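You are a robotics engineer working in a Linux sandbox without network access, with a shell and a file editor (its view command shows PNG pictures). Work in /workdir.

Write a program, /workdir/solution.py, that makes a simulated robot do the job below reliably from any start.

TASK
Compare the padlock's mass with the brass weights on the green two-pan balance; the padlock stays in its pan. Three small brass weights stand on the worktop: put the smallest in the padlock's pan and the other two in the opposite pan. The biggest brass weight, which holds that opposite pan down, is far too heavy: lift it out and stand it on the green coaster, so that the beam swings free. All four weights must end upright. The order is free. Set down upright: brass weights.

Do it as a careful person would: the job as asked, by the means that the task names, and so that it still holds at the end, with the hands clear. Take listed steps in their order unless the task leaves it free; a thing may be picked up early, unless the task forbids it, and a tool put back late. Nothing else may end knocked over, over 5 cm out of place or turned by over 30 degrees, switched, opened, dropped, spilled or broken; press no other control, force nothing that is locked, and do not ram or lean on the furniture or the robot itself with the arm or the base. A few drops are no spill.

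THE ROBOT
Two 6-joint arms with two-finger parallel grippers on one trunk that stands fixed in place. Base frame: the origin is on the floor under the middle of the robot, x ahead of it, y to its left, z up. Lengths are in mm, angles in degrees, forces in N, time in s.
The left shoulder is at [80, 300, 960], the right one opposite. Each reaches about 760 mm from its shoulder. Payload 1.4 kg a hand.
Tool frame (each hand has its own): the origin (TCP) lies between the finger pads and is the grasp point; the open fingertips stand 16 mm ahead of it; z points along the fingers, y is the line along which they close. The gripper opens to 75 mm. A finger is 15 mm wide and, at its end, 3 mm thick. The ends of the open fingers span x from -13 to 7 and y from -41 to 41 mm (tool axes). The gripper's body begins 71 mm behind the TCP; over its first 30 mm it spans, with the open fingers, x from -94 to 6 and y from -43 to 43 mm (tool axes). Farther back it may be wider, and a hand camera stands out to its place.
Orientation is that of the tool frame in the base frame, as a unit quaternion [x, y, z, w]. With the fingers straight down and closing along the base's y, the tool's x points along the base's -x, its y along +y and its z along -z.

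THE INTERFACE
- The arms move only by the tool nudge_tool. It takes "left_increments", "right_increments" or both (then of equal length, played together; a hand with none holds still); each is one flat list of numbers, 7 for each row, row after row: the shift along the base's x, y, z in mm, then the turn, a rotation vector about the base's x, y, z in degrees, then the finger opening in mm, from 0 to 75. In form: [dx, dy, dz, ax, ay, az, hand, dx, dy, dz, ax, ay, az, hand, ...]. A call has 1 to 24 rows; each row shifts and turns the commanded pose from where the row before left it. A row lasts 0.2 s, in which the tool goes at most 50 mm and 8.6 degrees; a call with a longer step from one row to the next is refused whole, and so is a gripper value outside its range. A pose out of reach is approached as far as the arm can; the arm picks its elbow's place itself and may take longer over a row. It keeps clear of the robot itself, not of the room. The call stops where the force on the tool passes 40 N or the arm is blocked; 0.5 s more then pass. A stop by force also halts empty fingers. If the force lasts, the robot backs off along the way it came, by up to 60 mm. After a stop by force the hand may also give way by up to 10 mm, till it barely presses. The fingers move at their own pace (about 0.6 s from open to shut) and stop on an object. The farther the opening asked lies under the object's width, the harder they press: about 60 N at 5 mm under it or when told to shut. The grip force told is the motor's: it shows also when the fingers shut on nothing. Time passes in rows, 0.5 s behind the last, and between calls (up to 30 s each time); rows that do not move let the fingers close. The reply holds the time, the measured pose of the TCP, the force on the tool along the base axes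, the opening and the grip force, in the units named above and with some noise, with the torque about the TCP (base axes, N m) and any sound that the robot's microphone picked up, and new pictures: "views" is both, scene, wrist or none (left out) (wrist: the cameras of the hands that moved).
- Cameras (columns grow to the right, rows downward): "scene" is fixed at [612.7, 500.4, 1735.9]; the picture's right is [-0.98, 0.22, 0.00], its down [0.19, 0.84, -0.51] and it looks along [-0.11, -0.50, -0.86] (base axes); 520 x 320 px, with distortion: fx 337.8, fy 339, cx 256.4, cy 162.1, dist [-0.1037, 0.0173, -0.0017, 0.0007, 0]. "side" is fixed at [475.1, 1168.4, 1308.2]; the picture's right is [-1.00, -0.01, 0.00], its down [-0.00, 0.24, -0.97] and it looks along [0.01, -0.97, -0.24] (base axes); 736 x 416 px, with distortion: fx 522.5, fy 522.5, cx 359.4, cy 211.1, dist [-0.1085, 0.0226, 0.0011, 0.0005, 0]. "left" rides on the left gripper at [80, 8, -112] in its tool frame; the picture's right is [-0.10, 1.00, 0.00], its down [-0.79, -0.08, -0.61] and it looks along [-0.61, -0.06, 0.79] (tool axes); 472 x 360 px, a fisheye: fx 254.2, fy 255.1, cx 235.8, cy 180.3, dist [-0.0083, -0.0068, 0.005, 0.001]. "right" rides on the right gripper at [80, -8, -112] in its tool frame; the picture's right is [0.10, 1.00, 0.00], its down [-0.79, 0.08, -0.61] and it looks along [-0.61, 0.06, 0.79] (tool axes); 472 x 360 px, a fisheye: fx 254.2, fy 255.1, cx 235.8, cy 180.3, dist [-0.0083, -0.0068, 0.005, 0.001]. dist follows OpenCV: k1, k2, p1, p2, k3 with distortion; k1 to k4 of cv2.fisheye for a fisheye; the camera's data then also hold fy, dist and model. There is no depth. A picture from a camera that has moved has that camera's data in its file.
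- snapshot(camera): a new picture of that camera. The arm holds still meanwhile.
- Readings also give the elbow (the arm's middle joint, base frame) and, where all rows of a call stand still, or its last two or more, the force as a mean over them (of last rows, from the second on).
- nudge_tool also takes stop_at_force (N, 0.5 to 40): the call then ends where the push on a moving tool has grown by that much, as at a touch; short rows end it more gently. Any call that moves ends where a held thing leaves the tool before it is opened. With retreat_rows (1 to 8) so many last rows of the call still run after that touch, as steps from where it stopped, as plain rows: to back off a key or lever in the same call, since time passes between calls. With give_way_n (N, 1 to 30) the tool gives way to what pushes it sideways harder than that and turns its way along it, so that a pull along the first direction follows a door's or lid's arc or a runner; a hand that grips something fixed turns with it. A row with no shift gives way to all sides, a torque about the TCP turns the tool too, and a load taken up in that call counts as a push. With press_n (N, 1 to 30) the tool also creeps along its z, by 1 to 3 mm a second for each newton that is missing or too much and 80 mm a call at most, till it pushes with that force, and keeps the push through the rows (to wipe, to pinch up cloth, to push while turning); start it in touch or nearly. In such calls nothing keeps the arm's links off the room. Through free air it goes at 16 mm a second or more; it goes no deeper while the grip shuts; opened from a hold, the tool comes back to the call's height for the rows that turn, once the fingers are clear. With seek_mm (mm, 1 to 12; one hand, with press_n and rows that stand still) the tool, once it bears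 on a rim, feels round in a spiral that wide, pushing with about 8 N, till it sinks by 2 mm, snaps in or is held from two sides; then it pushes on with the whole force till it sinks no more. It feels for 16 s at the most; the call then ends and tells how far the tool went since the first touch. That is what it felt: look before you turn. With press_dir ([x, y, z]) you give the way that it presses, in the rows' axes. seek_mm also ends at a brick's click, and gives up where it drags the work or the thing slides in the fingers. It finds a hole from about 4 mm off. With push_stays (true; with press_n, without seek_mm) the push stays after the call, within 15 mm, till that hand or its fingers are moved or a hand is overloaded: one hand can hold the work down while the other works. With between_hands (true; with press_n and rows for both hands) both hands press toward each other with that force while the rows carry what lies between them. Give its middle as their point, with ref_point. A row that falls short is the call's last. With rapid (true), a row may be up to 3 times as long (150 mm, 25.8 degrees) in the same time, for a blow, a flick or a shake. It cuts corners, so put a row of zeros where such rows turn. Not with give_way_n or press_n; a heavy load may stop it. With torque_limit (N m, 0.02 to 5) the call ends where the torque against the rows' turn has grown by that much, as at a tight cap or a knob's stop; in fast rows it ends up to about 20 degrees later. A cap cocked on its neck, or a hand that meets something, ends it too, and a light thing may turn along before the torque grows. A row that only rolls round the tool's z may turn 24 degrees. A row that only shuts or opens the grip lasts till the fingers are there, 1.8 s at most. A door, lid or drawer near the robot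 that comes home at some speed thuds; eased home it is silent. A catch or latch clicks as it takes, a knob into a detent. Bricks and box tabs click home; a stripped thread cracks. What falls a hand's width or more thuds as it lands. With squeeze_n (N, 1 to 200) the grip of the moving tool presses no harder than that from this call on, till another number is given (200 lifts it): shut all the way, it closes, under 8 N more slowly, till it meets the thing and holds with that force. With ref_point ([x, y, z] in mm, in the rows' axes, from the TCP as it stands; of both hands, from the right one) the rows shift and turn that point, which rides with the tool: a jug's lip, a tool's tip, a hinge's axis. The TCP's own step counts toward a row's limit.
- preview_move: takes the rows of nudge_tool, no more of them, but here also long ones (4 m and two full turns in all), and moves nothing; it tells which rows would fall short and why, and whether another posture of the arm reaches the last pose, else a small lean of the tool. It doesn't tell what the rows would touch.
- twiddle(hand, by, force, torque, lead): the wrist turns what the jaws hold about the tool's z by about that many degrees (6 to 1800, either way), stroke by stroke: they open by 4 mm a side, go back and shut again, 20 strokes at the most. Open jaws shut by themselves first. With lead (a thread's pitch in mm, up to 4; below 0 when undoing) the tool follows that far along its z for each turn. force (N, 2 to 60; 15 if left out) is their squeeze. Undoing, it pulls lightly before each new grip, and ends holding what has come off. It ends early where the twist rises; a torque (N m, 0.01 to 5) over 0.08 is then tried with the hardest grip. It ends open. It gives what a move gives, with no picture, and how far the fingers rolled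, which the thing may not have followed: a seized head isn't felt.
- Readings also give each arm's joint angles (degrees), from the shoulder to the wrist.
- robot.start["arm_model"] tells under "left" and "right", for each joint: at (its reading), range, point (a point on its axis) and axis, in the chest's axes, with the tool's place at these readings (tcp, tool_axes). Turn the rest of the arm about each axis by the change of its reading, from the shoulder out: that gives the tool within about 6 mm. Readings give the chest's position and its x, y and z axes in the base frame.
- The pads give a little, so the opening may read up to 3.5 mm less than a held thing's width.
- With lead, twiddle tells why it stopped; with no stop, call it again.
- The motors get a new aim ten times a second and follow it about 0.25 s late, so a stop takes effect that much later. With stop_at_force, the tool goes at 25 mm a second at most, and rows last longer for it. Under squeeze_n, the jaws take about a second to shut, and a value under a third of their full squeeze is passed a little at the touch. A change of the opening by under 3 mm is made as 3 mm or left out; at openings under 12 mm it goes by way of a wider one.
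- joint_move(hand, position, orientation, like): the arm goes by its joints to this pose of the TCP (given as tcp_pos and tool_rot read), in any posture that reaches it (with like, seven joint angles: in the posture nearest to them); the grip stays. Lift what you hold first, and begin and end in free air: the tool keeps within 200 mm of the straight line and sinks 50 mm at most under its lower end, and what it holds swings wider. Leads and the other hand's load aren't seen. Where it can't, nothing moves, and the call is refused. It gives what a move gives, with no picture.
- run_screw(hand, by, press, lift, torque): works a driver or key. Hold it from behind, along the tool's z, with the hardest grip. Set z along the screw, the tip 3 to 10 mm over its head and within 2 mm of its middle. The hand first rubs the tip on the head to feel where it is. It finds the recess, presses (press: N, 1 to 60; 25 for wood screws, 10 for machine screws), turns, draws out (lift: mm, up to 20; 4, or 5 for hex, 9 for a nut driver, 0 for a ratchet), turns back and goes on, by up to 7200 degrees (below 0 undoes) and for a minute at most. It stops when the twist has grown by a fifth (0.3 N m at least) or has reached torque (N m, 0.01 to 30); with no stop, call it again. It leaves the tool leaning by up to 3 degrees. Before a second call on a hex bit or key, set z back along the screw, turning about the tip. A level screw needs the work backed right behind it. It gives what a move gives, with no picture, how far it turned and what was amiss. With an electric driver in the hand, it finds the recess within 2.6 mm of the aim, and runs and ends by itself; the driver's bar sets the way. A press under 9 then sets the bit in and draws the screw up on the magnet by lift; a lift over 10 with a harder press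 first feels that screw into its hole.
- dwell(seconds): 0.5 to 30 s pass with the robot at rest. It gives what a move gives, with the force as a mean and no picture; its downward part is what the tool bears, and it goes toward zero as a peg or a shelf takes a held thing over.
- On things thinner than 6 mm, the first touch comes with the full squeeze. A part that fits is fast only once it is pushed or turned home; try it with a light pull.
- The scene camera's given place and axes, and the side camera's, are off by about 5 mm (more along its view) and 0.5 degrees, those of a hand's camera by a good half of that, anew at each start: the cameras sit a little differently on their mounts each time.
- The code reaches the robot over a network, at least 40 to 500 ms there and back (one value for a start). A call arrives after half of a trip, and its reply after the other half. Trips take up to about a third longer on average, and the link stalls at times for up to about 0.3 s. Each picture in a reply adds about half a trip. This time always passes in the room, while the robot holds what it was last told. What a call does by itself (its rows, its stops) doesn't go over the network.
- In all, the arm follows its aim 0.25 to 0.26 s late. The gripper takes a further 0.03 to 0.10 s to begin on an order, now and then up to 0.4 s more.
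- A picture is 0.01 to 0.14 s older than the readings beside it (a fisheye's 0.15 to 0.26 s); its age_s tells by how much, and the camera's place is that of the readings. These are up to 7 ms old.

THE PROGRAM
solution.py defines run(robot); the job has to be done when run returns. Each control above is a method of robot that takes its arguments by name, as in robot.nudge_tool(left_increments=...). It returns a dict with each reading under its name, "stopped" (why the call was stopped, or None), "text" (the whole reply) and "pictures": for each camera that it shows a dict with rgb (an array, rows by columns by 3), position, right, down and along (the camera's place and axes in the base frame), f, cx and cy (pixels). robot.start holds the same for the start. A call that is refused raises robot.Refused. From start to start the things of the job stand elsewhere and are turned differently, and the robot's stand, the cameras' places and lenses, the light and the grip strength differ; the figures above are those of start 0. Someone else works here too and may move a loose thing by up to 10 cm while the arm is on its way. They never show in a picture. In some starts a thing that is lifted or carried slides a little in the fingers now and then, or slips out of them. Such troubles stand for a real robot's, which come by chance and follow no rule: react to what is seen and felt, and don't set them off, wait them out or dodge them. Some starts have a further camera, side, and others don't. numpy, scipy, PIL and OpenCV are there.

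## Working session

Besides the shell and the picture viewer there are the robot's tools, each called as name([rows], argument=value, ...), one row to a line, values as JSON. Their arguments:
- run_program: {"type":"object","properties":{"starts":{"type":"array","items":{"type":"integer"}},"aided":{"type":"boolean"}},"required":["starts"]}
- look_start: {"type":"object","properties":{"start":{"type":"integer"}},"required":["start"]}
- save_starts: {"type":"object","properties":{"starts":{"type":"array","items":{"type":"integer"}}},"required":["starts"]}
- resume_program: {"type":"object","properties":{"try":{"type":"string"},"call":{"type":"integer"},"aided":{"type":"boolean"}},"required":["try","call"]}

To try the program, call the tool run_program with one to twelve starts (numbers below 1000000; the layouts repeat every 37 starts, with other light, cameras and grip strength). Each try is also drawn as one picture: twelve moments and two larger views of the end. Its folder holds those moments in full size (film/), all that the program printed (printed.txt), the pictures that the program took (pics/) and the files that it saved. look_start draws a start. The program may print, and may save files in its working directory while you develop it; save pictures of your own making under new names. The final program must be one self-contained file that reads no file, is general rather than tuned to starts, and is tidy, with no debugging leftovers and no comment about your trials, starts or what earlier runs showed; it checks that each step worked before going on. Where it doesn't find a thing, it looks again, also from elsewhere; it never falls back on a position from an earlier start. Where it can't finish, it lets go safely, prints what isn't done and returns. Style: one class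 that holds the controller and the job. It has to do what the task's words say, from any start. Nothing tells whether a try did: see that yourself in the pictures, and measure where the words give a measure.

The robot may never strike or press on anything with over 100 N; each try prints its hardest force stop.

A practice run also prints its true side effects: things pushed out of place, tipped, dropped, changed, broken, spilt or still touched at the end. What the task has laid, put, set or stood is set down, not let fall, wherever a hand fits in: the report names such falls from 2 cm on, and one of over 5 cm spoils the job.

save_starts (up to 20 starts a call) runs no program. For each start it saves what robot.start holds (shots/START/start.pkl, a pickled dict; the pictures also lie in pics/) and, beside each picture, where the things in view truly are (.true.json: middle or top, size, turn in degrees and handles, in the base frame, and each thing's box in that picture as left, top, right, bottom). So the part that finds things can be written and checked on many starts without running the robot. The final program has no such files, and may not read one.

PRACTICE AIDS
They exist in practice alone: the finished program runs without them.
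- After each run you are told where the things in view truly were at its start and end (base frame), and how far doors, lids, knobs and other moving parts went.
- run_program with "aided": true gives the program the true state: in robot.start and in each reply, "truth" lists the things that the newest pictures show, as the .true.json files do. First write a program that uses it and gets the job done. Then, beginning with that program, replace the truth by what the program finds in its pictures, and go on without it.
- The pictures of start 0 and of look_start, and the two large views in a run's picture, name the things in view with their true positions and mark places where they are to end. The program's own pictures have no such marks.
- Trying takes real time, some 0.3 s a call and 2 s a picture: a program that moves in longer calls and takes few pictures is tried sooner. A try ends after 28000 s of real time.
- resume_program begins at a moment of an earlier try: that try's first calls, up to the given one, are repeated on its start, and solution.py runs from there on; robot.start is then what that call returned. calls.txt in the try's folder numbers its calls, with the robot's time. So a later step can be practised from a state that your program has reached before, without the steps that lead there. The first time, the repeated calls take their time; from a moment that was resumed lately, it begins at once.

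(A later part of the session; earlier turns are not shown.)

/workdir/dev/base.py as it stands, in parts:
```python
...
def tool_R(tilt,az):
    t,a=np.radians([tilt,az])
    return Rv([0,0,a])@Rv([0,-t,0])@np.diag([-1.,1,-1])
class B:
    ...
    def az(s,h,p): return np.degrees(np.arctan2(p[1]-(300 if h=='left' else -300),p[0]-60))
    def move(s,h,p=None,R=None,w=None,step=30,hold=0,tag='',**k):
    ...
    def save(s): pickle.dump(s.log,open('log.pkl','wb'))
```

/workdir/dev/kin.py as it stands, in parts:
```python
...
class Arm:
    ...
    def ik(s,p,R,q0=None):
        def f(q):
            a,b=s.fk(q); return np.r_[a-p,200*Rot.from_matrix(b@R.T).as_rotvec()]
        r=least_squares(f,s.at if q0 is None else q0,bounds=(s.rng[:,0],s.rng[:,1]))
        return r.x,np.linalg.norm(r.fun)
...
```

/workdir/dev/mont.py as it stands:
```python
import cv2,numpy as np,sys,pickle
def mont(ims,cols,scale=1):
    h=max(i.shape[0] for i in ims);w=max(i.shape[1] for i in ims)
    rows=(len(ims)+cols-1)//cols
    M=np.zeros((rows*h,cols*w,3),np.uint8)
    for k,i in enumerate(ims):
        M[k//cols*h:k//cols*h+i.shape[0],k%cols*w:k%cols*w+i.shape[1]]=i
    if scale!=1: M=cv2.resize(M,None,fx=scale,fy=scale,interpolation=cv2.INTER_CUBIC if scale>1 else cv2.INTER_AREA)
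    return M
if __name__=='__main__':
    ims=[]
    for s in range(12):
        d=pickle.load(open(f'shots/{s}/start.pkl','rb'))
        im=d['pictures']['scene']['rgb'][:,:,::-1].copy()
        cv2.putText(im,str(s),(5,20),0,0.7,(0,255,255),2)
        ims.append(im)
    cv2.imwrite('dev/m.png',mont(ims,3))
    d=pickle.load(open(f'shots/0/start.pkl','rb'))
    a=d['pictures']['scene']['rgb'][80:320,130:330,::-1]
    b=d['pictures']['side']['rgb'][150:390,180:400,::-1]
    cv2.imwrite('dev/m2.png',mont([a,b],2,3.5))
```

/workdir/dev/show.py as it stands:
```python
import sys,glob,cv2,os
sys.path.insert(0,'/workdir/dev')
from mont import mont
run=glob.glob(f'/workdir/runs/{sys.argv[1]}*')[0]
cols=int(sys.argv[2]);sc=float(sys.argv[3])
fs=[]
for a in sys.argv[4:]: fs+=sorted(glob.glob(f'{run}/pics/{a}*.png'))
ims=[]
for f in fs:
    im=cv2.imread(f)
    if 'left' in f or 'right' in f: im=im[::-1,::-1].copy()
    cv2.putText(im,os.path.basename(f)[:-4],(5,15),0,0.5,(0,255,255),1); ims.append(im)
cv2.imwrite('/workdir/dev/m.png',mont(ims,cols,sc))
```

View /workdir/dev/m.png

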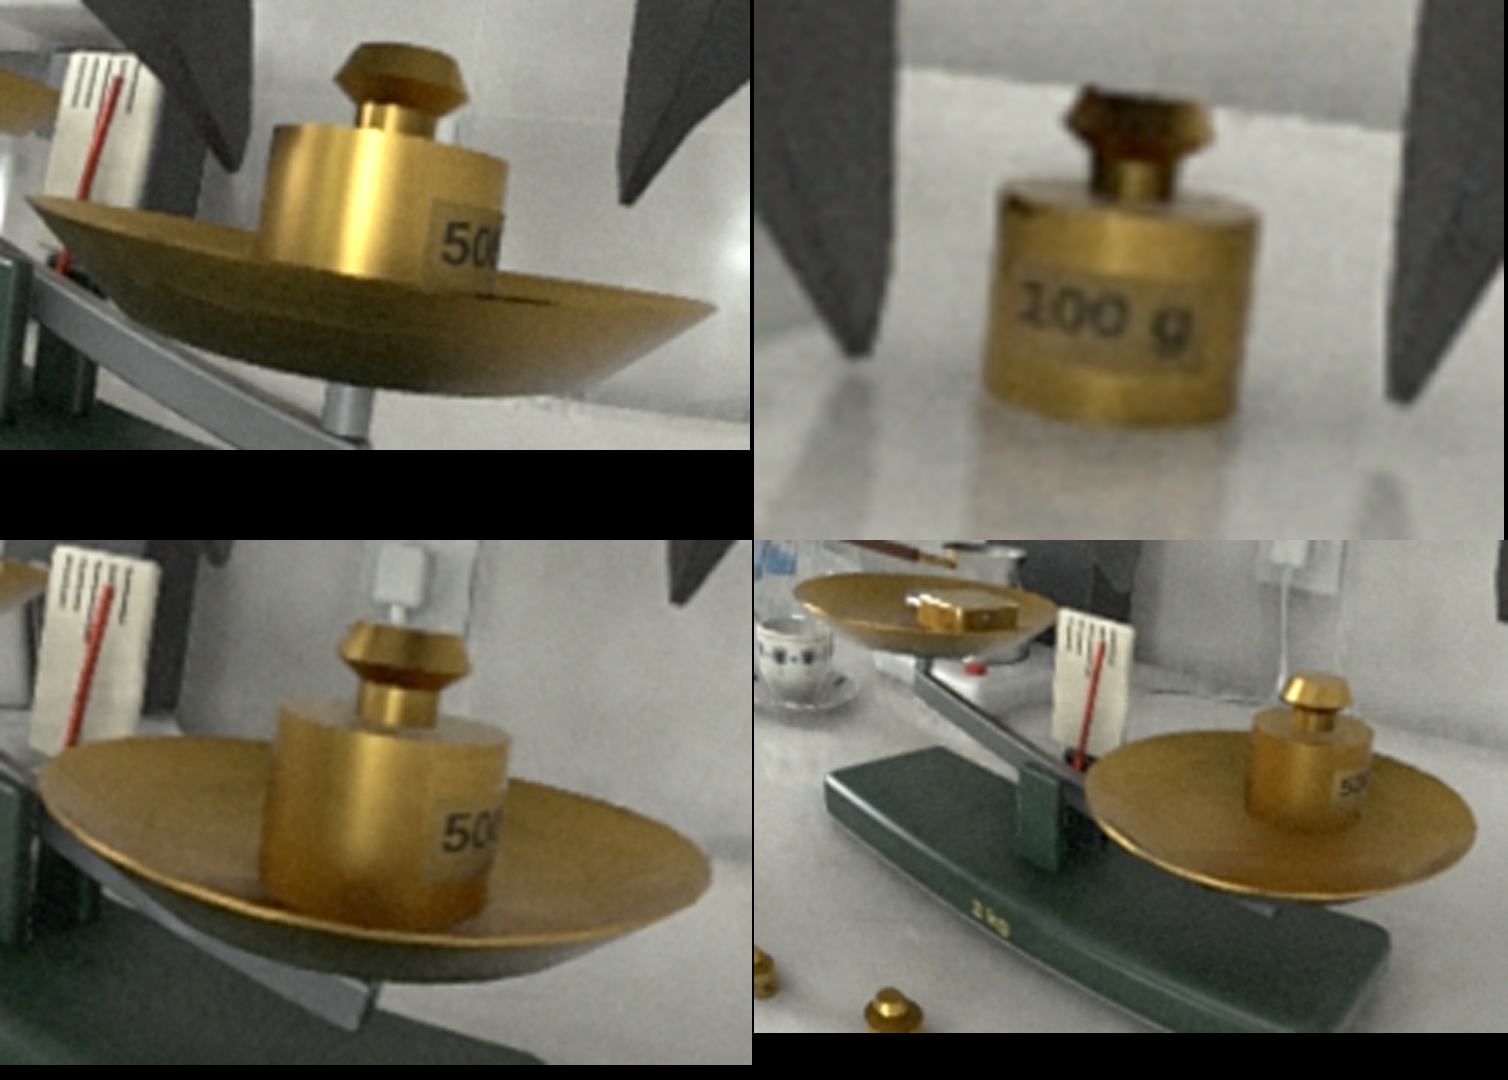

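```bash
cd /workdir; cat > dev/cam.py <<'E'
import numpy as np,cv2
from scipy.spatial.transform import Rotation as Rot
class Cam:
    def __init__(s,p):
        s.rgb=p['rgb']; s.pos=np.array(p['position'],float)
        M=np.array([p['right'],p['down'],p['along']],float).T
        u,_,v=np.linalg.svd(M); s.R=u@v
        s.f=np.array([p['f'],p.get('fy',p['f'])]); s.c=np.array([p['cx'],p['cy']]); s.k=np.array(p['dist']); s.fish=p['model']=='fisheye'
    def px(s,Q):
        Q=np.atleast_2d(Q);k=s.k
        if s.fish:
            r=np.hypot(Q[:,0],Q[:,1])+1e-9; t=np.arctan2(r,Q[:,2]); t2=t*t
            d=t*(1+t2*(k[0]+t2*(k[1]+t2*(k[2]+t2*k[3]))))
            return Q[:,:2]*(d/r)[:,None]*s.f+s.c
        x,y=Q[:,0]/Q[:,2],Q[:,1]/Q[:,2]; r2=x*x+y*y; g=1+r2*(k[0]+r2*(k[1]+r2*k[4]))
        return np.c_[x*g+2*k[2]*x*y+k[3]*(r2+2*x*x),y*g+k[2]*(r2+2*y*y)+2*k[3]*x*y]*s.f+s.c
    def proj(s,P): return s.px((np.atleast_2d(P)-s.pos)@s.R)
    def ray(s,uv):
        uv=np.atleast_2d(np.array(uv,float)); K=np.array([[s.f[0],0,s.c[0]],[0,s.f[1],s.c[1]],[0,0,1]])
        if s.fish:
            m=(uv-s.c)/s.f; d=np.hypot(*m.T)+1e-9; t=d.copy();k=s.k
            for _ in range(8): t2=t*t; t=d/(1+t2*(k[0]+t2*(k[1]+t2*(k[2]+t2*k[3]))))
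            Q=np.c_[m*(np.sin(t)/d)[:,None],np.cos(t)]
        else:
            m=cv2.undistortPoints(uv[:,None],K,s.k)[:,0]; Q=np.c_[m,np.ones(len(m))]; Q/=np.linalg.norm(Q,axis=1)[:,None]
        return Q@s.R.T
    def hit(s,uv,z):
        d=s.ray(uv); return s.pos+d*((z-s.pos[2])/d[:,2])[:,None]
def circle(c,r,n=60):
    a=np.linspace(0,2*np.pi,n,endpoint=False); return np.array(c)+r*np.c_[np.cos(a),np.sin(a),0*a]
def draw(im,uv,S,col,closed=True):
    cv2.polylines(im,[np.round(((uv+.5)*S-.5)*16).astype(np.int32)],closed,col,1,cv2.LINE_AA,4)
E
cat > dev/ov.py <<'E'
import sys,pickle,glob;sys.path.insert(0,'dev')
from cam import *;from mont import mont
L=pickle.load(open(glob.glob('runs/003*')[0]+'/log.pkl','rb'))
ims=[]
for tag,r,c in L:
    if tag in('high20','b','d','e','f','g'):
        C=Cam(r['pictures']['right']);S=1.6
        im=cv2.resize(C.rgb[:,:,::-1],None,fx=S,fy=S,interpolation=cv2.INTER_CUBIC)
        for t in r['truth']:
            if 'weight' in t['name']:
                x,y,_=t['centre'];z0,z1=t['foot_top_z'];R=t['size'][0]/2
                draw(im,C.proj(circle([x,y,z0],R)),S,(0,255,0));draw(im,C.proj(circle([x,y,z1],R*.4)),S,(0,255,0))
            if 'top' in t:
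                draw(im,C.proj(circle(np.array(t['top'])+[0,0,12],68)),S,(255,0,255))
        draw(im,C.proj(np.array([[635,y,900] for y in np.linspace(-140,140,20)]+[[725,y,900] for y in np.linspace(140,-140,20)])),S,(0,255,255))
        p=np.array(r['right_tcp_pos']);R=Rot.from_quat(r['right_tool_rot']).as_matrix();w=r['right_width']/2
        for sg in(-1,1): draw(im,C.proj(p+np.array([[7,sg*w,0],[7,sg*w,16],[-13,sg*w,16],[-13,sg*w,0]])@R.T),S,(0,0,255))
        ims.append(im[::-1,::-1])
cv2.imwrite('dev/m.png',mont(ims,2))
E
python3 dev/ov.py
```

```text
(no output)
```

View /workdir/dev/m.png

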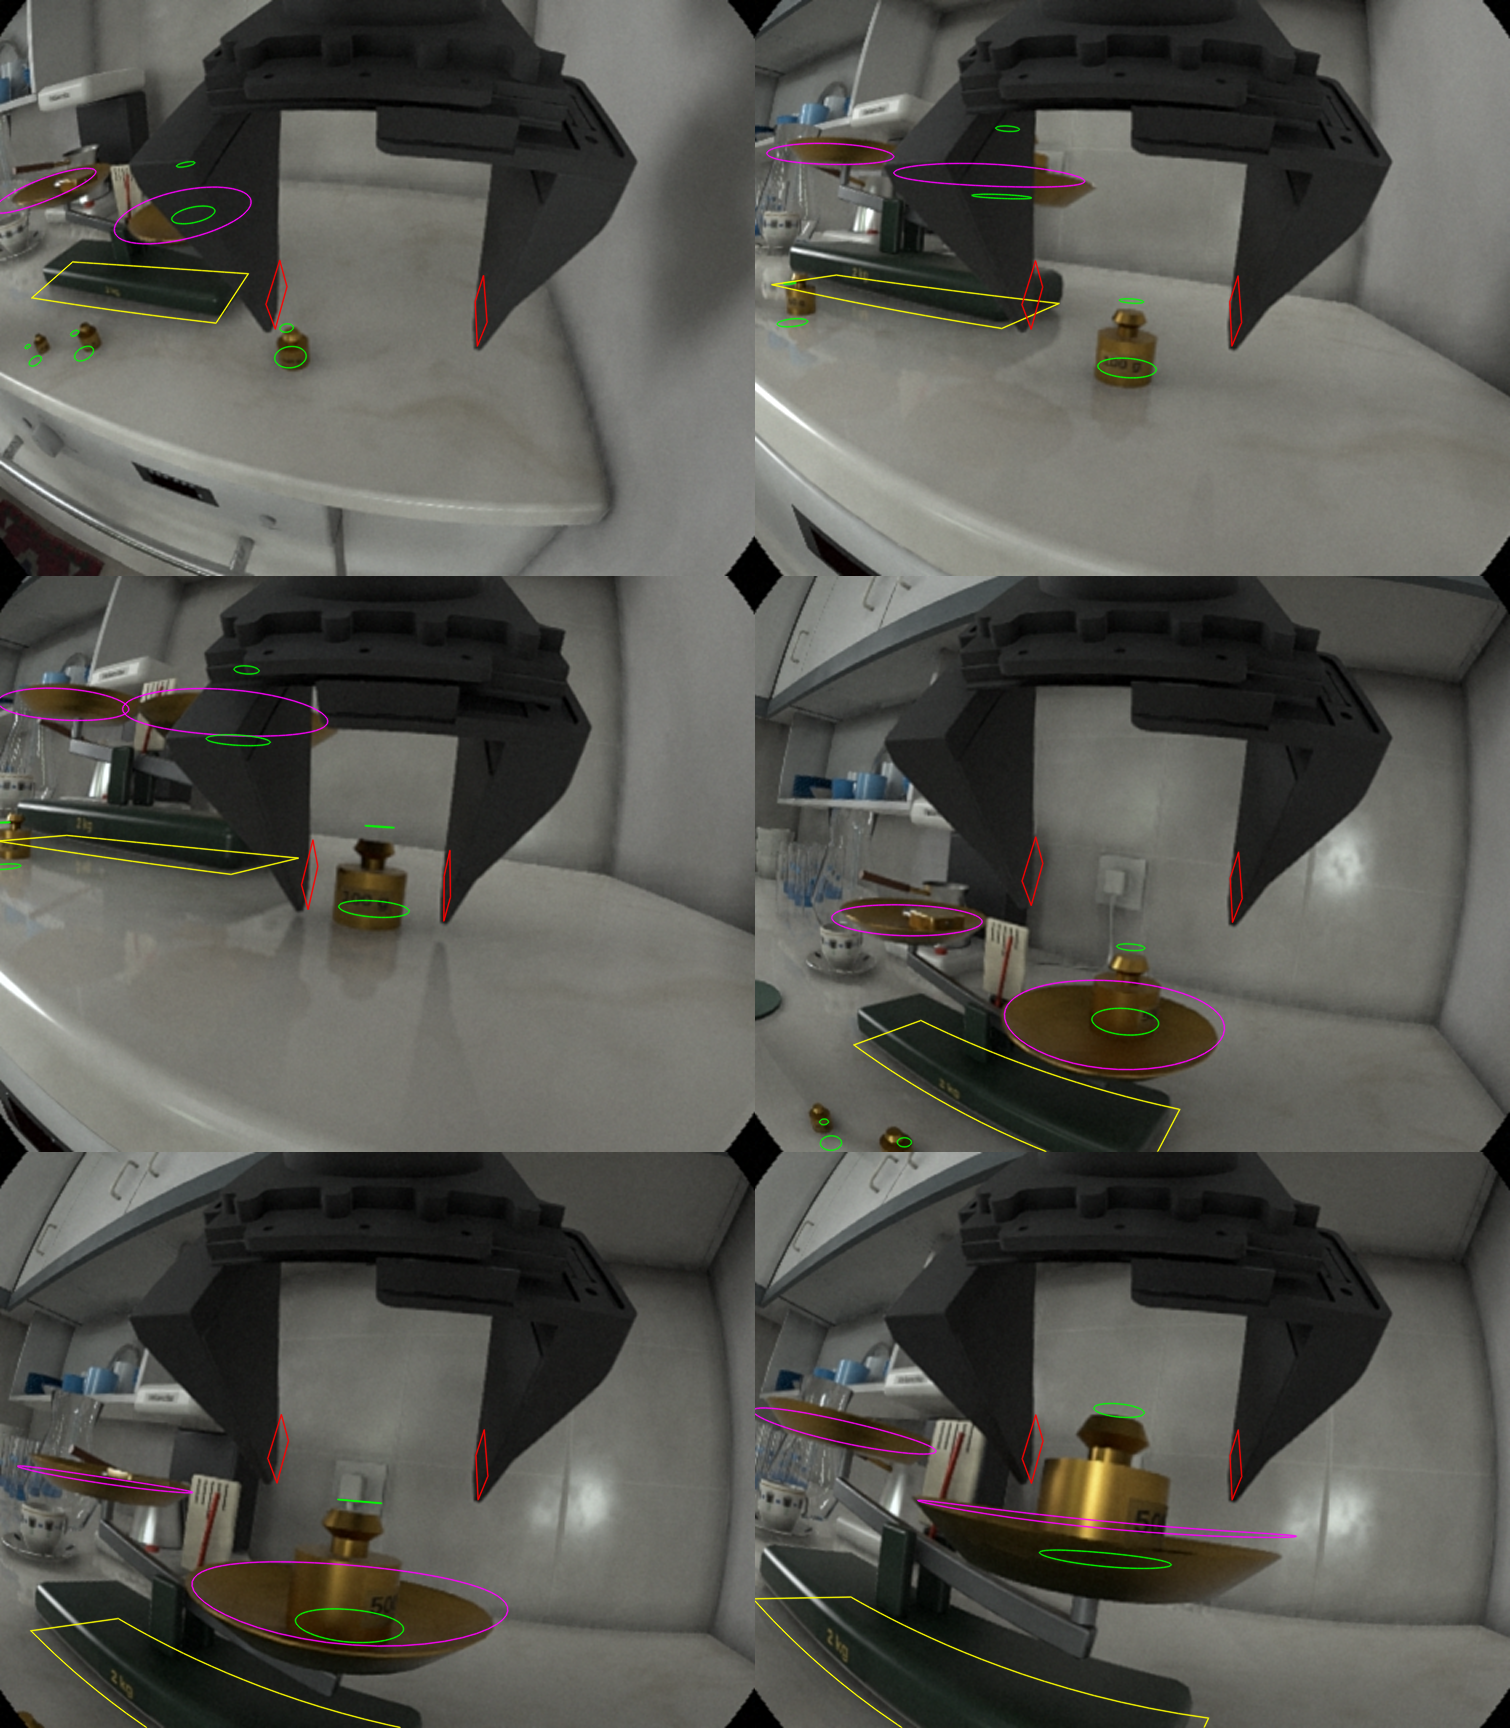

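```bash
cd /workdir
python3 - <<'E'
import sys;sys.path.insert(0,'dev')
from kin import *
st=pickle.load(open('shots/0/start.pkl','rb'))
A={h:Arm(st,h) for h in('left','right')}
for h,p,t,a in [('right',[380,-300,1050],0,0),('right',[400,-300,960],10,0),('right',[450,-300,1020],30,0),('left',[450,50,1050],45,-90),('left',[450,0,1020],50,-90),('right',[480,-120,1000],45,0),('right',[520,-120,1000],45,0),('left',[430,0,1000],50,-90),('left',[430,200,1020],40,-45)]:
    q,e=A[h].ik(np.array(p,float),tool_R(t,a)); print(h,p,t,a,q.round(),round(e,1))
E
```

```text
right [380, -300, 1050] 0 0 [ 0. 18. 70. 88. 90.  0.] 19.3
right [400, -300, 960] 10 0 [ 0. 15. 91. 64. 90.  0.] 0.0
right [450, -300, 1020] 30 0 [ 0.  8. 89. 53. 90.  0.] 0.0
left [450, 50, 1050] 45 -90 [ 23.  31.  53.  74.  49. -59.] 0.0
left [450, 0, 1020] 50 -90 [ 27.  30.  65.  56.  47. -51.] 0.0
right [480, -120, 1000] 45 0 [ 28.  13.  94.  32. 110.  21.] 0.0
right [520, -120, 1000] 45 0 [ 26.  21.  84.  33. 108.  19.] 0.0
left [430, 0, 1000] 50 -90 [ 28.  25.  77.  48.  48. -50.] 0.0
left [430, 200, 1020] 40 -45 [  9.   2.  99.  45.  68. -29.] 0.0
```

```bash
cd /workdir; cat > dev/e2.py <<'E'
def run(robot):
    b=B(robot)
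    try:
        h='right'
        b.move(h,hold=2,tag='zero')
        b.move(h,[400,-300,960],tool_R(10,0),hold=2)
        b.move(h,[450,-300,1020],tool_R(30,0),hold=2)
        b.move(h,[520,-150,1000],tool_R(45,0),hold=2,w=0)
        h='left'
        b.move(h,[400,300,960],tool_R(10,0),hold=2)
        b.move(h,[430,200,1020],tool_R(40,-45),hold=2)
        b.move(h,[430,0,1040],tool_R(50,-90),hold=3,views='wrist',tag='v1')
        b.move(h,[490,-60,1050],tool_R(50,-90),hold=3,views='wrist',tag='v2')
        b.move(h,[400,-50,1040],tool_R(50,-90),hold=3,views='wrist',tag='v3')
        b.move(h,[430,200,1020],tool_R(40,-45),hold=2)
        h='right'
        p=np.array([580,-200,980.]);az=b.az(h,p)
        b.move(h,p,tool_R(45,az),hold=3,w=40)
        for ax in (2,0,1):
            for d in [-2]*8+[2]*8:
                v=np.zeros(3);v[ax]=d
                b.move(h,b.cmd[h][0]+v,tag='s%d'%ax)
        b.move(h,hold=5,tag='hold')
        b.last=robot.dwell(seconds=5);b.move(h,tag='dwell')
    finally: b.save()
E
cat dev/base.py dev/e2.py > solution.py
```

```text
(no output)
```

run_program(starts=[1])

```text
start 1: the program ran to its end; ended at 73 s after 62 calls; force stops 0; side effects: none; picture: runs/004_start1/film.png
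truly, at the start (base frame, mm): 20 g brass weight middle [512.0, 153.0, 909.0], turned -44.0 degrees; left balance pan top [680.0, 99.0, 1012.0], turned -90.0 degrees; 100 g brass weight middle [623.0, -223.0, 915.0], turned 58.0 degrees; right balance pan top [680.0, -99.0, 980.0], turned -90.0 degrees; 50 g brass weight middle [575.0, -104.0, 912.0], turned -2.0 degrees; 500 g brass weight middle [700.0, -99.0, 1006.0], turned 0.0 degrees; green coaster middle [542.0, 277.0, 902.0], turned -88.0 degrees; dishwasher start button middle [508.0, -212.0, 783.0], slid to -0.0 (shut 0.0, open 2.0); dishwasher power button middle [508.0, 126.0, 783.0], slid to -0.0 (shut 0.0, open 2.0); dishwasher program dial middle [499.0, 67.0, 789.0], turned to 0.0 degrees (shut 0.0, open 240.0); black patterned coffee saucer middle [713.0, 310.0, 908.0], turned 0.0 degrees; black patterned coffee cup middle [720.0, 313.0, 931.0], turned 19.0 degrees; right balance pan middle [680.0, -99.0, 982.0], turned to -9.0 degrees (shut -12.0, open 12.0); left balance pan middle [680.0, 99.0, 1013.0], turned to -9.0 degrees (shut -12.0, open 12.0); padlock middle [695.0, 96.0, 1019.0], turned 0.0 degrees; two-pan balance middle [680.0, 0.0, 967.0], turned -90.0 degrees
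truly, at the end (base frame, mm): 20 g brass weight middle [512.0, 153.0, 909.0], turned -44.0 degrees; left balance pan top [680.0, 99.0, 1012.0], turned -90.0 degrees; 100 g brass weight middle [623.0, -223.0, 915.0], turned 58.0 degrees; right balance pan top [680.0, -99.0, 980.0], turned -90.0 degrees; 50 g brass weight middle [575.0, -104.0, 912.0], turned -2.0 degrees; 500 g brass weight middle [700.0, -99.0, 1006.0], turned 0.0 degrees; green coaster middle [542.0, 277.0, 902.0], turned -88.0 degrees; right balance pan middle [680.0, -99.0, 982.0], turned to -9.0 degrees (shut -12.0, open 12.0); dishwasher start button middle [508.0, -212.0, 783.0], slid to -0.0 (shut 0.0, open 2.0); balance beam middle [680.0, 0.0, 965.0], turned to 9.0 degrees (shut -9.0, open 9.0); two-pan balance middle [680.0, 0.0, 967.0], turned -90.0 degrees; dishwasher power button middle [508.0, 126.0, 783.0], slid to -0.0 (shut 0.0, open 2.0); dishwasher program dial middle [499.0, 67.0, 789.0], turned to 0.0 degrees (shut 0.0, open 240.0); left balance pan middle [680.0, 99.0, 1013.0], turned to -9.0 degrees (shut -12.0, open 12.0); padlock middle [695.0, 96.0, 1019.0], turned 0.0 degrees; black patterned coffee cup middle [720.0, 313.0, 931.0], turned 19.0 degrees
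truly, parts that move: dishwasher start button slides from 0 (shut) to 2 (open) mm: -0 at the start, -0 to -0 on the way, -0 at the end; dishwasher power button slides from 0 (shut) to 2 (open) mm: -0 at the start, -0 to -0 on the way, -0 at the end; dishwasher program dial turns from 0 (shut) to 240 (open) degrees: 0 at the start, 0 to 0 on the way, 0 at the end; right balance pan turns from -12 (shut) to 12 (open) degrees: -9 at the start, -9 to -9 on the way, -9 at the end; left balance pan turns from -12 (shut) to 12 (open) degrees: -9 at the start, -9 to -9 on the way, -9 at the end; balance beam turns from -9 (shut) to 9 (open) degrees: 9 at the start, 9 to 9 on the way, 9 at the end
one
s0 right t 48.1 cmd [ 574. -200.  980.] err [-0.6  0.6  2.8] [ 0.  -0.4 -0.3] F [-10.1, -1.7, -3.5] w 40.0 0.0 None
s0 right t 49.0 cmd [ 576. -200.  980.] err [-0.8 -0.2  2.2] [-0.1 -0.4 -0.5] F [-10.1, -2.1, -2.7] w 40.0 0.1 None
s0 right t 49.9 cmd [ 578. -200.  980.] err [-0.1  0.1  2.9] [ 0.1 -0.5 -0.4] F [-6.6, -0.6, -1.9] w 40.0 0.0 None
s0 right t 50.8 cmd [ 580. -200.  980.] err [-0.5  0.5  3. ] [ 0.1 -0.5 -0.4] F [-4.5, -0.9, -1.2] w 40.0 0.0 None
s1 right t 51.6 cmd [ 580. -202.  980.] err [-0.4  1.6  2.9] [ 0.1 -0.5 -0.4] F [-4.9, 0.1, -1.4] w 40.0 0.1 None
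s1 right t 52.5 cmd [ 580. -204.  980.] err [-0.1  2.   3. ] [ 0.1 -0.5 -0.4] F [-2.9, -0.2, -0.2] w 40.0 0.1 None
s1 right t 53.4 cmd [ 580. -206.  980.] err [0.3 1.9 2.9] [ 0.1 -0.5 -0.4] F [-3.4, 0.1, -0.8] w 40.0 0.0 None
s1 right t 54.3 cmd [ 580. -208.  980.] err [0.7 1.9 3.1] [ 0.1 -0.5 -0.4] F [1.5, 0.0, 0.4] w 40.0 0.1 None
s1 right t 55.2 cmd [ 580. -210.  980.] err [1.  1.7 3. ] [ 0.1 -0.5 -0.4] F [-0.5, 1.0, 0.6] w 40.0 0.0 None
s1 right t 56.0 cmd [ 580. -212.  980.] err [1.7 1.7 3. ] [ 0.  -0.5 -0.3] F [-1.2, 0.5, 0.1] w 40.0 0.1 None
s1 right t 56.9 cmd [ 580. -214.  980.] err [2.  1.7 3.3] [ 0.  -0.5 -0.3] F [-0.1, 0.7, -0.4] w 40.0 0.1 None
s1 right t 57.8 cmd [ 580. -216.  980.] err [1.9 2.2 2.9] [ 0.  -0.5 -0.3] F [0.2, 1.1, -0.5] w 40.0 0.0 None
s1 right t 58.7 cmd [ 580. -214.  980.] err [1.8 0.7 2.8] [ 0.  -0.5 -0.3] F [-2.1, -0.3, -0.6] w 40.0 0.1 None
s1 right t 59.5 cmd [ 580. -212.  980.] err [1.6 0.1 2.7] [-0.  -0.5 -0.2] F [1.4, 0.2, 1.1] w 40.0 0.1 None
s1 right t 60.4 cmd [ 580. -210.  980.] err [ 1.2 -1.   2.7] [-0.  -0.4 -0.2] F [-2.4, -0.9, -1.0] w 40.0 0.0 None
s1 right t 61.3 cmd [ 580. -208.  980.] err [ 0.8 -0.9  2.6] [-0.  -0.4  0. ] F [0.6, -0.2, 0.7] w 40.0 0.1 None
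s1 right t 62.1 cmd [ 580. -206.  980.] err [ 0.3 -1.3  2.8] [-0.1 -0.4  0.1] F [-3.4, -0.7, -0.6] w 40.0 0.0 None
s1 right t 63.0 cmd [ 580. -204.  980.] err [ 0.2 -1.4  2.3] [-0.1 -0.4  0.1] F [-1.4, -0.6, -1.0] w 40.0 0.2 None
s1 right t 63.9 cmd [ 580. -202.  980.] err [-0.3 -1.4  2.5] [-0.1 -0.3  0.1] F [-6.5, -2.2, -2.5] w 40.0 0.0 None
s1 right t 64.8 cmd [ 580. -200.  980.] err [-0.5 -1.7  2.5] [-0.1 -0.3  0.1] F [-5.8, -0.6, -2.3] w 40.0 0.1 None
hold right t 66.7 cmd [ 580. -200.  980.] err [-0.4 -1.6  2.6] [-0.1 -0.4  0.2] F [-5.1, -0.8, -1.4] w 40.0 0.1 None
dwell right t 73.2 cmd [ 580. -200.  980.] err [-0.2 -1.2  2.8] [-0.1 -0.4  0.2] F [-4.1, -0.9, -0.8] w 40.0 0.0 None
```

```bash
cd /workdir; head -45 runs/004_start1/printed.txt | cut -c1-130; python3 dev/show.py 004 2 1.6 007_l 008_l 009_l; ls runs/004_start1/pics
```

```text
zero right t 1.2 cmd [ 397.1 -302.   884.2] err [ 0.  -0.1  0. ] [0. 0. 0.] F [-0.1, 0.3, -0.6] w 75.0 0.1 None
 right t 2.9 cmd [ 400. -300.  960.] err [-1.1 -0.8 -4.8] [-0.1  0.9  0.1] F [-0.4, 0.3, -1.4] w 75.0 0.1 None
 right t 4.8 cmd [ 450. -300. 1020.] err [-0.8 -0.4 -3.9] [-0.1  0.8 -0. ] F [2.1, -0.1, 0.3] w 75.0 0.1 None
 right t 7.0 cmd [ 520. -150. 1000.] err [-2.9 -1.   0. ] [-0.1  0.5  0.5] F [-3.6, -2.4, -0.9] w 0.0 38.3 None
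 left t 8.7 cmd [400. 300. 960.] err [-0.3 -0.8 -5. ] [ 0.1  0.5 -0.2] F [0.7, -0.4, -2.3] w 75.0 0.0 None
 left t 11.6 cmd [ 430.  200. 1020.] err [ 0.5  1.2 -2.2] [0.2 0.9 0.8] F [3.3, 0.0, 1.8] w 75.0 0.1 None
v1 left t 14.4 cmd [ 430.    0. 1040.] err [0.2 2.4 1.4] [-0.1 -0.3  0.7] F [-5.5, 2.6, -2.9] w 75.0 0.2 None
v2 left t 15.8 cmd [ 490.  -60. 1050.] err [-12.1  13.5   1.3] [-0.7 -0.7 -0.1] F [-3.3, 2.4, -1.9] w 75.0 0.1 None
v3 left t 18.0 cmd [ 400.  -50. 1040.] err [-12.7  14.   -6.8] [ 0.1  0.6 -0.1] F [4.0, -2.4, 2.2] w 75.0 0.2 None
 left t 20.9 cmd [ 430.  200. 1020.] err [-11.7  12.1  -2.3] [-0.2 -0.4 -0.3] F [3.8, -0.1, 1.2] w 75.0 0.0 None
 right t 22.8 cmd [ 580. -200.  980.] err [-2.7  0.   2.2] [-0.1  0.1 -0.5] F [-6.0, -0.8, -1.5] w 40.0 0.1 None
s2 right t 23.7 cmd [ 580. -200.  978.] err [-1.7  0.9  3.7] [-0.1 -0.  -0.4] F [-4.8, -0.9, -0.5] w 40.0 0.0 None
s2 right t 24.6 cmd [ 580. -200.  976.] err [-0.6 -0.1  6.2] [-0.  -0.4 -0.6] F [1.7, 0.6, 1.5] w 40.0 0.2 None
s2 right t 25.4 cmd [ 580. -200.  974.] err [0.4 0.6 7.7] [ 0.1 -0.6 -0.4] F [1.9, 1.0, 2.0] w 40.0 0.1 None
s2 right t 26.3 cmd [ 580. -200.  972.] err [0.3 0.7 8.7] [ 0.1 -0.6 -0.4] F [-0.3, 0.1, 1.3] w 40.0 0.1 None
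s2 right t 27.2 cmd [ 580. -200.  970.] err [0.2 0.5 8.7] [ 0.1 -0.6 -0.4] F [-0.8, 0.5, 2.0] w 40.0 0.0 None
s2 right t 28.1 cmd [ 580. -200.  968.] err [0.2 0.5 8.5] [ 0.1 -0.6 -0.4] F [-0.8, 0.7, 1.3] w 40.0 0.0 None
s2 right t 28.9 cmd [ 580. -200.  966.] err [-0.1  0.3  8.6] [ 0.1 -0.6 -0.4] F [-0.6, 0.4, 2.0] w 40.0 0.0 None
s2 right t 29.8 cmd [ 580. -200.  964.] err [0.  0.3 8.9] [ 0.1 -0.7 -0.4] F [-1.6, 1.0, 1.6] w 40.0 0.0 None
s2 right t 30.7 cmd [ 580. -200.  966.] err [-0.1  0.3  6.9] [ 0.1 -0.6 -0.4] F [-1.8, -0.2, 1.4] w 40.0 0.1 None
s2 right t 31.6 cmd [ 580. -200.  968.] err [-0.1  0.3  5. ] [ 0.1 -0.6 -0.4] F [-3.5, -1.4, -0.9] w 40.0 0.1 None
s2 right t 32.4 cmd [ 580. -200.  970.] err [-0.7  0.1  2.8] [ 0.1 -0.5 -0.4] F [-5.9, -0.7, -2.1] w 40.0 0.1 None
s2 right t 33.3 cmd [ 580. -200.  972.] err [-0.7  0.3  2.6] [ 0.1 -0.3 -0.4] F [-0.9, -0.2, -0.5] w 40.0 0.0 None
s2 right t 34.2 cmd [ 580. -200.  974.] err [-0.5  0.   2.6] [ 0.1 -0.3 -0.4] F [-6.0, -1.2, -2.8] w 40.0 0.1 None
s2 right t 35.0 cmd [ 580. -200.  976.] err [-0.5  0.   2.6] [-0.  -0.4 -0.6] F [-4.9, -0.9, -2.6] w 40.0 0.0 None
s2 right t 35.9 cmd [ 580. -200.  978.] err [-0.2 -0.1  2.5] [-0.  -0.4 -0.6] F [-5.1, -2.0, -1.8] w 40.0 0.0 None
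s2 right t 36.8 cmd [ 580. -200.  980.] err [-0.2  0.1  1.5] [-0.1 -0.4 -0.5] F [-8.8, -1.6, -3.4] w 40.0 0.0 None
s0 right t 37.7 cmd [ 578. -200.  980.] err [1.7 0.1 1.8] [ 0.1 -0.3 -0.4] F [1.2, 0.2, 0.7] w 40.0 0.1 None
s0 right t 38.5 cmd [ 576. -200.  980.] err [ 2.   0.2 -1. ] [-0.1  0.  -0.5] F [4.4, 1.6, 1.7] w 40.0 0.1 None
s0 right t 39.4 cmd [ 574. -200.  980.] err [ 2.2 -0.3 -3.8] [-0.1  0.5 -0.5] F [5.0, 0.2, 1.0] w 40.0 0.0 None
s0 right t 40.3 cmd [ 572. -200.  980.] err [ 2.  -0.1 -5.3] [-0.2  0.7 -0.4] F [5.6, 0.7, 0.6] w 40.0 0.1 None
s0 right t 41.2 cmd [ 570. -200.  980.] err [ 1.5  0.3 -5. ] [-0.2  0.8 -0.4] F [6.6, 1.3, 2.0] w 40.0 0.0 None
s0 right t 42.0 cmd [ 568. -200.  980.] err [ 0.7 -0.4 -5.6] [-0.2  0.9 -0.4] F [6.5, 1.2, 1.2] w 40.0 0.1 None
s0 right t 42.9 cmd [ 566. -200.  980.] err [ 1.1 -0.9 -5. ] [-0.2  0.9 -0.4] F [5.4, 0.7, 1.1] w 40.0 0.0 None
s0 right t 43.8 cmd [ 564. -200.  980.] err [ 1.4 -0.8 -5. ] [-0.2  0.8 -0.4] F [5.8, 0.2, 1.5] w 40.0 0.0 None
s0 right t 44.6 cmd [ 566. -200.  980.] err [-0.6 -0.7 -5.3] [-0.3  0.9 -0.3] F [-2.5, -0.5, -2.0] w 40.0 0.0 None
s0 right t 45.5 cmd [ 568. -200.  980.] err [-2.2 -0.9 -4.8] [-0.2  0.8 -0.4] F [-3.4, -1.6, -2.0] w 40.0 0.0 None
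s0 right t 46.4 cmd [ 570. -200.  980.] err [-1.9 -0.9 -0.9] [-0.1  0.1 -0.4] F [-4.6, -1.1, -2.9] w 40.0 0.0 None
s0 right t 47.3 cmd [ 572. -200.  980.] err [-1.1 -0.6  3. ] [ 0.  -0.4 -0.3] F [-7.1, -1.2, -1.7] w 40.0 0.1 None
s0 right t 48.1 cmd [ 574. -200.  980.] err [-0.6  0.6  2.8] [ 0.  -0.4 -0.3] F [-10.1, -1.7, -3.5] w 40.0 0.0 None
s0 right t 49.0 cmd [ 576. -200.  980.] err [-0.8 -0.2  2.2] [-0.1 -0.4 -0.5] F [-10.1, -2.1, -2.7] w 40.0 0.1 None
s0 right t 49.9 cmd [ 578. -200.  980.] err [-0.1  0.1  2.9] [ 0.1 -0.5 -0.4] F [-6.6, -0.6, -1.9] w 40.0 0.0 None
s0 right t 50.8 cmd [ 580. -200.  980.] err [-0.5  0.5  3. ] [ 0.1 -0.5 -0.4] F [-4.5, -0.9, -1.2] w 40.0 0.0 None
s1 right t 51.6 cmd [ 580. -202.  980.] err [-0.4  1.6  2.9] [ 0.1 -0.5 -0.4] F [-4.9, 0.1, -1.4] w 40.0 0.1 None
s1 right t 52.5 cmd [ 580. -204.  980.] err [-0.1  2.   3. ] [ 0.1 -0.5 -0.4] F [-2.9, -0.2, -0.2] w 40.0 0.1 None
000_left.json
000_left.png
000_right.json
000_right.png
000_scene.json
000_scene.png
000_side.json
000_side.png
008_left.json
008_left.png
010_left.json
010_left.png
011_left.json
011_left.png
```

View /workdir/dev/m.png

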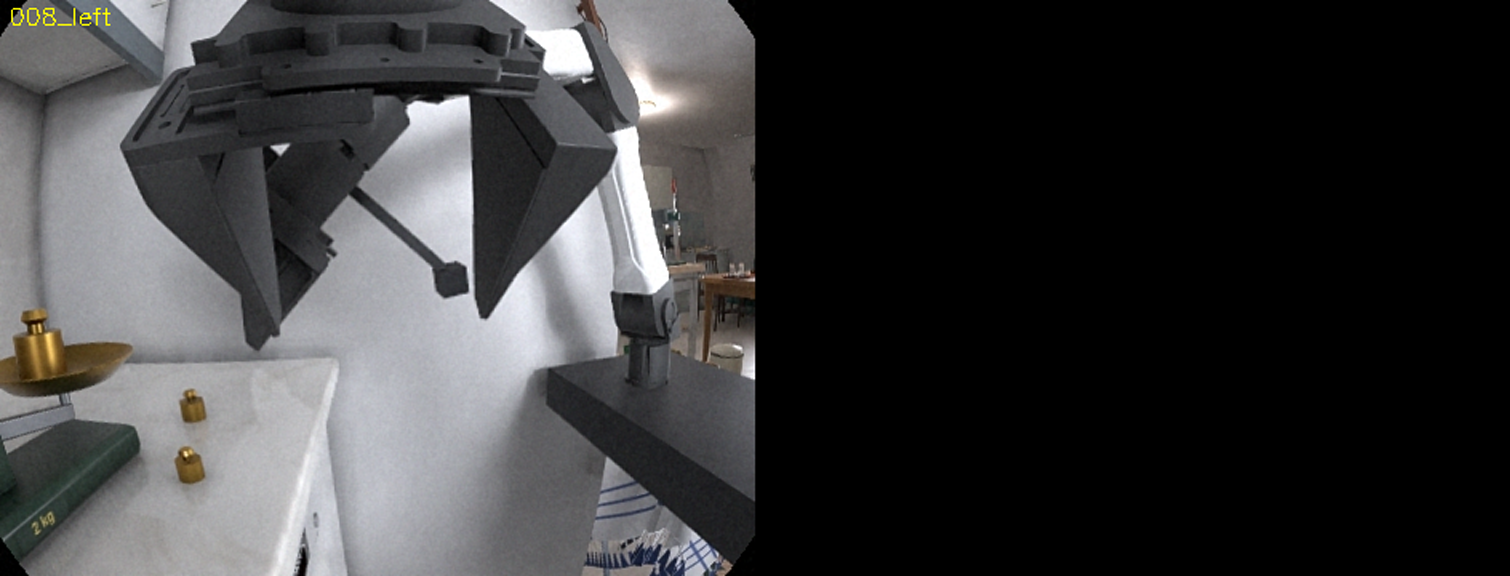

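```bash
cd /workdir; cat > dev/rect.py <<'E'
import sys,pickle,glob;sys.path.insert(0,'dev')
from cam import *;from mont import mont
L=pickle.load(open(glob.glob('runs/004*')[0]+'/log.pkl','rb'))
ims=[]
for tag,r,c in L:
    if tag in('v1','v2','v3'):
        C=Cam(r['pictures']['left']);S=3
        p=np.array(r['right_tcp_pos']);R=Rot.from_quat(r['right_tool_rot']).as_matrix()
        X,Z=np.meshgrid(np.arange(-60,110,1/S),np.arange(-160,40,1/S))
        uv=C.proj(p+np.c_[X.ravel(),0*X.ravel(),Z.ravel()]@R.T).astype(np.float32)
        im=cv2.remap(C.rgb[:,:,::-1],uv[:,0].reshape(X.shape),uv[:,1].reshape(X.shape),cv2.INTER_CUBIC)
        im=((im/255)**.6*255).astype(np.uint8)
        for x in range(-60,110,20): cv2.line(im,((x+60)*S,0),((x+60)*S,999),(0,200,0) if x else (0,0,255),1)
        for z in range(-160,40,20): cv2.line(im,(0,(z+160)*S),(999,(z+160)*S),(0,200,0) if z else (0,0,255),1)
        ims.append(im)
cv2.imwrite('dev/m.png',mont(ims,3))
E
python3 dev/rect.py
```

```text
(no output)
```

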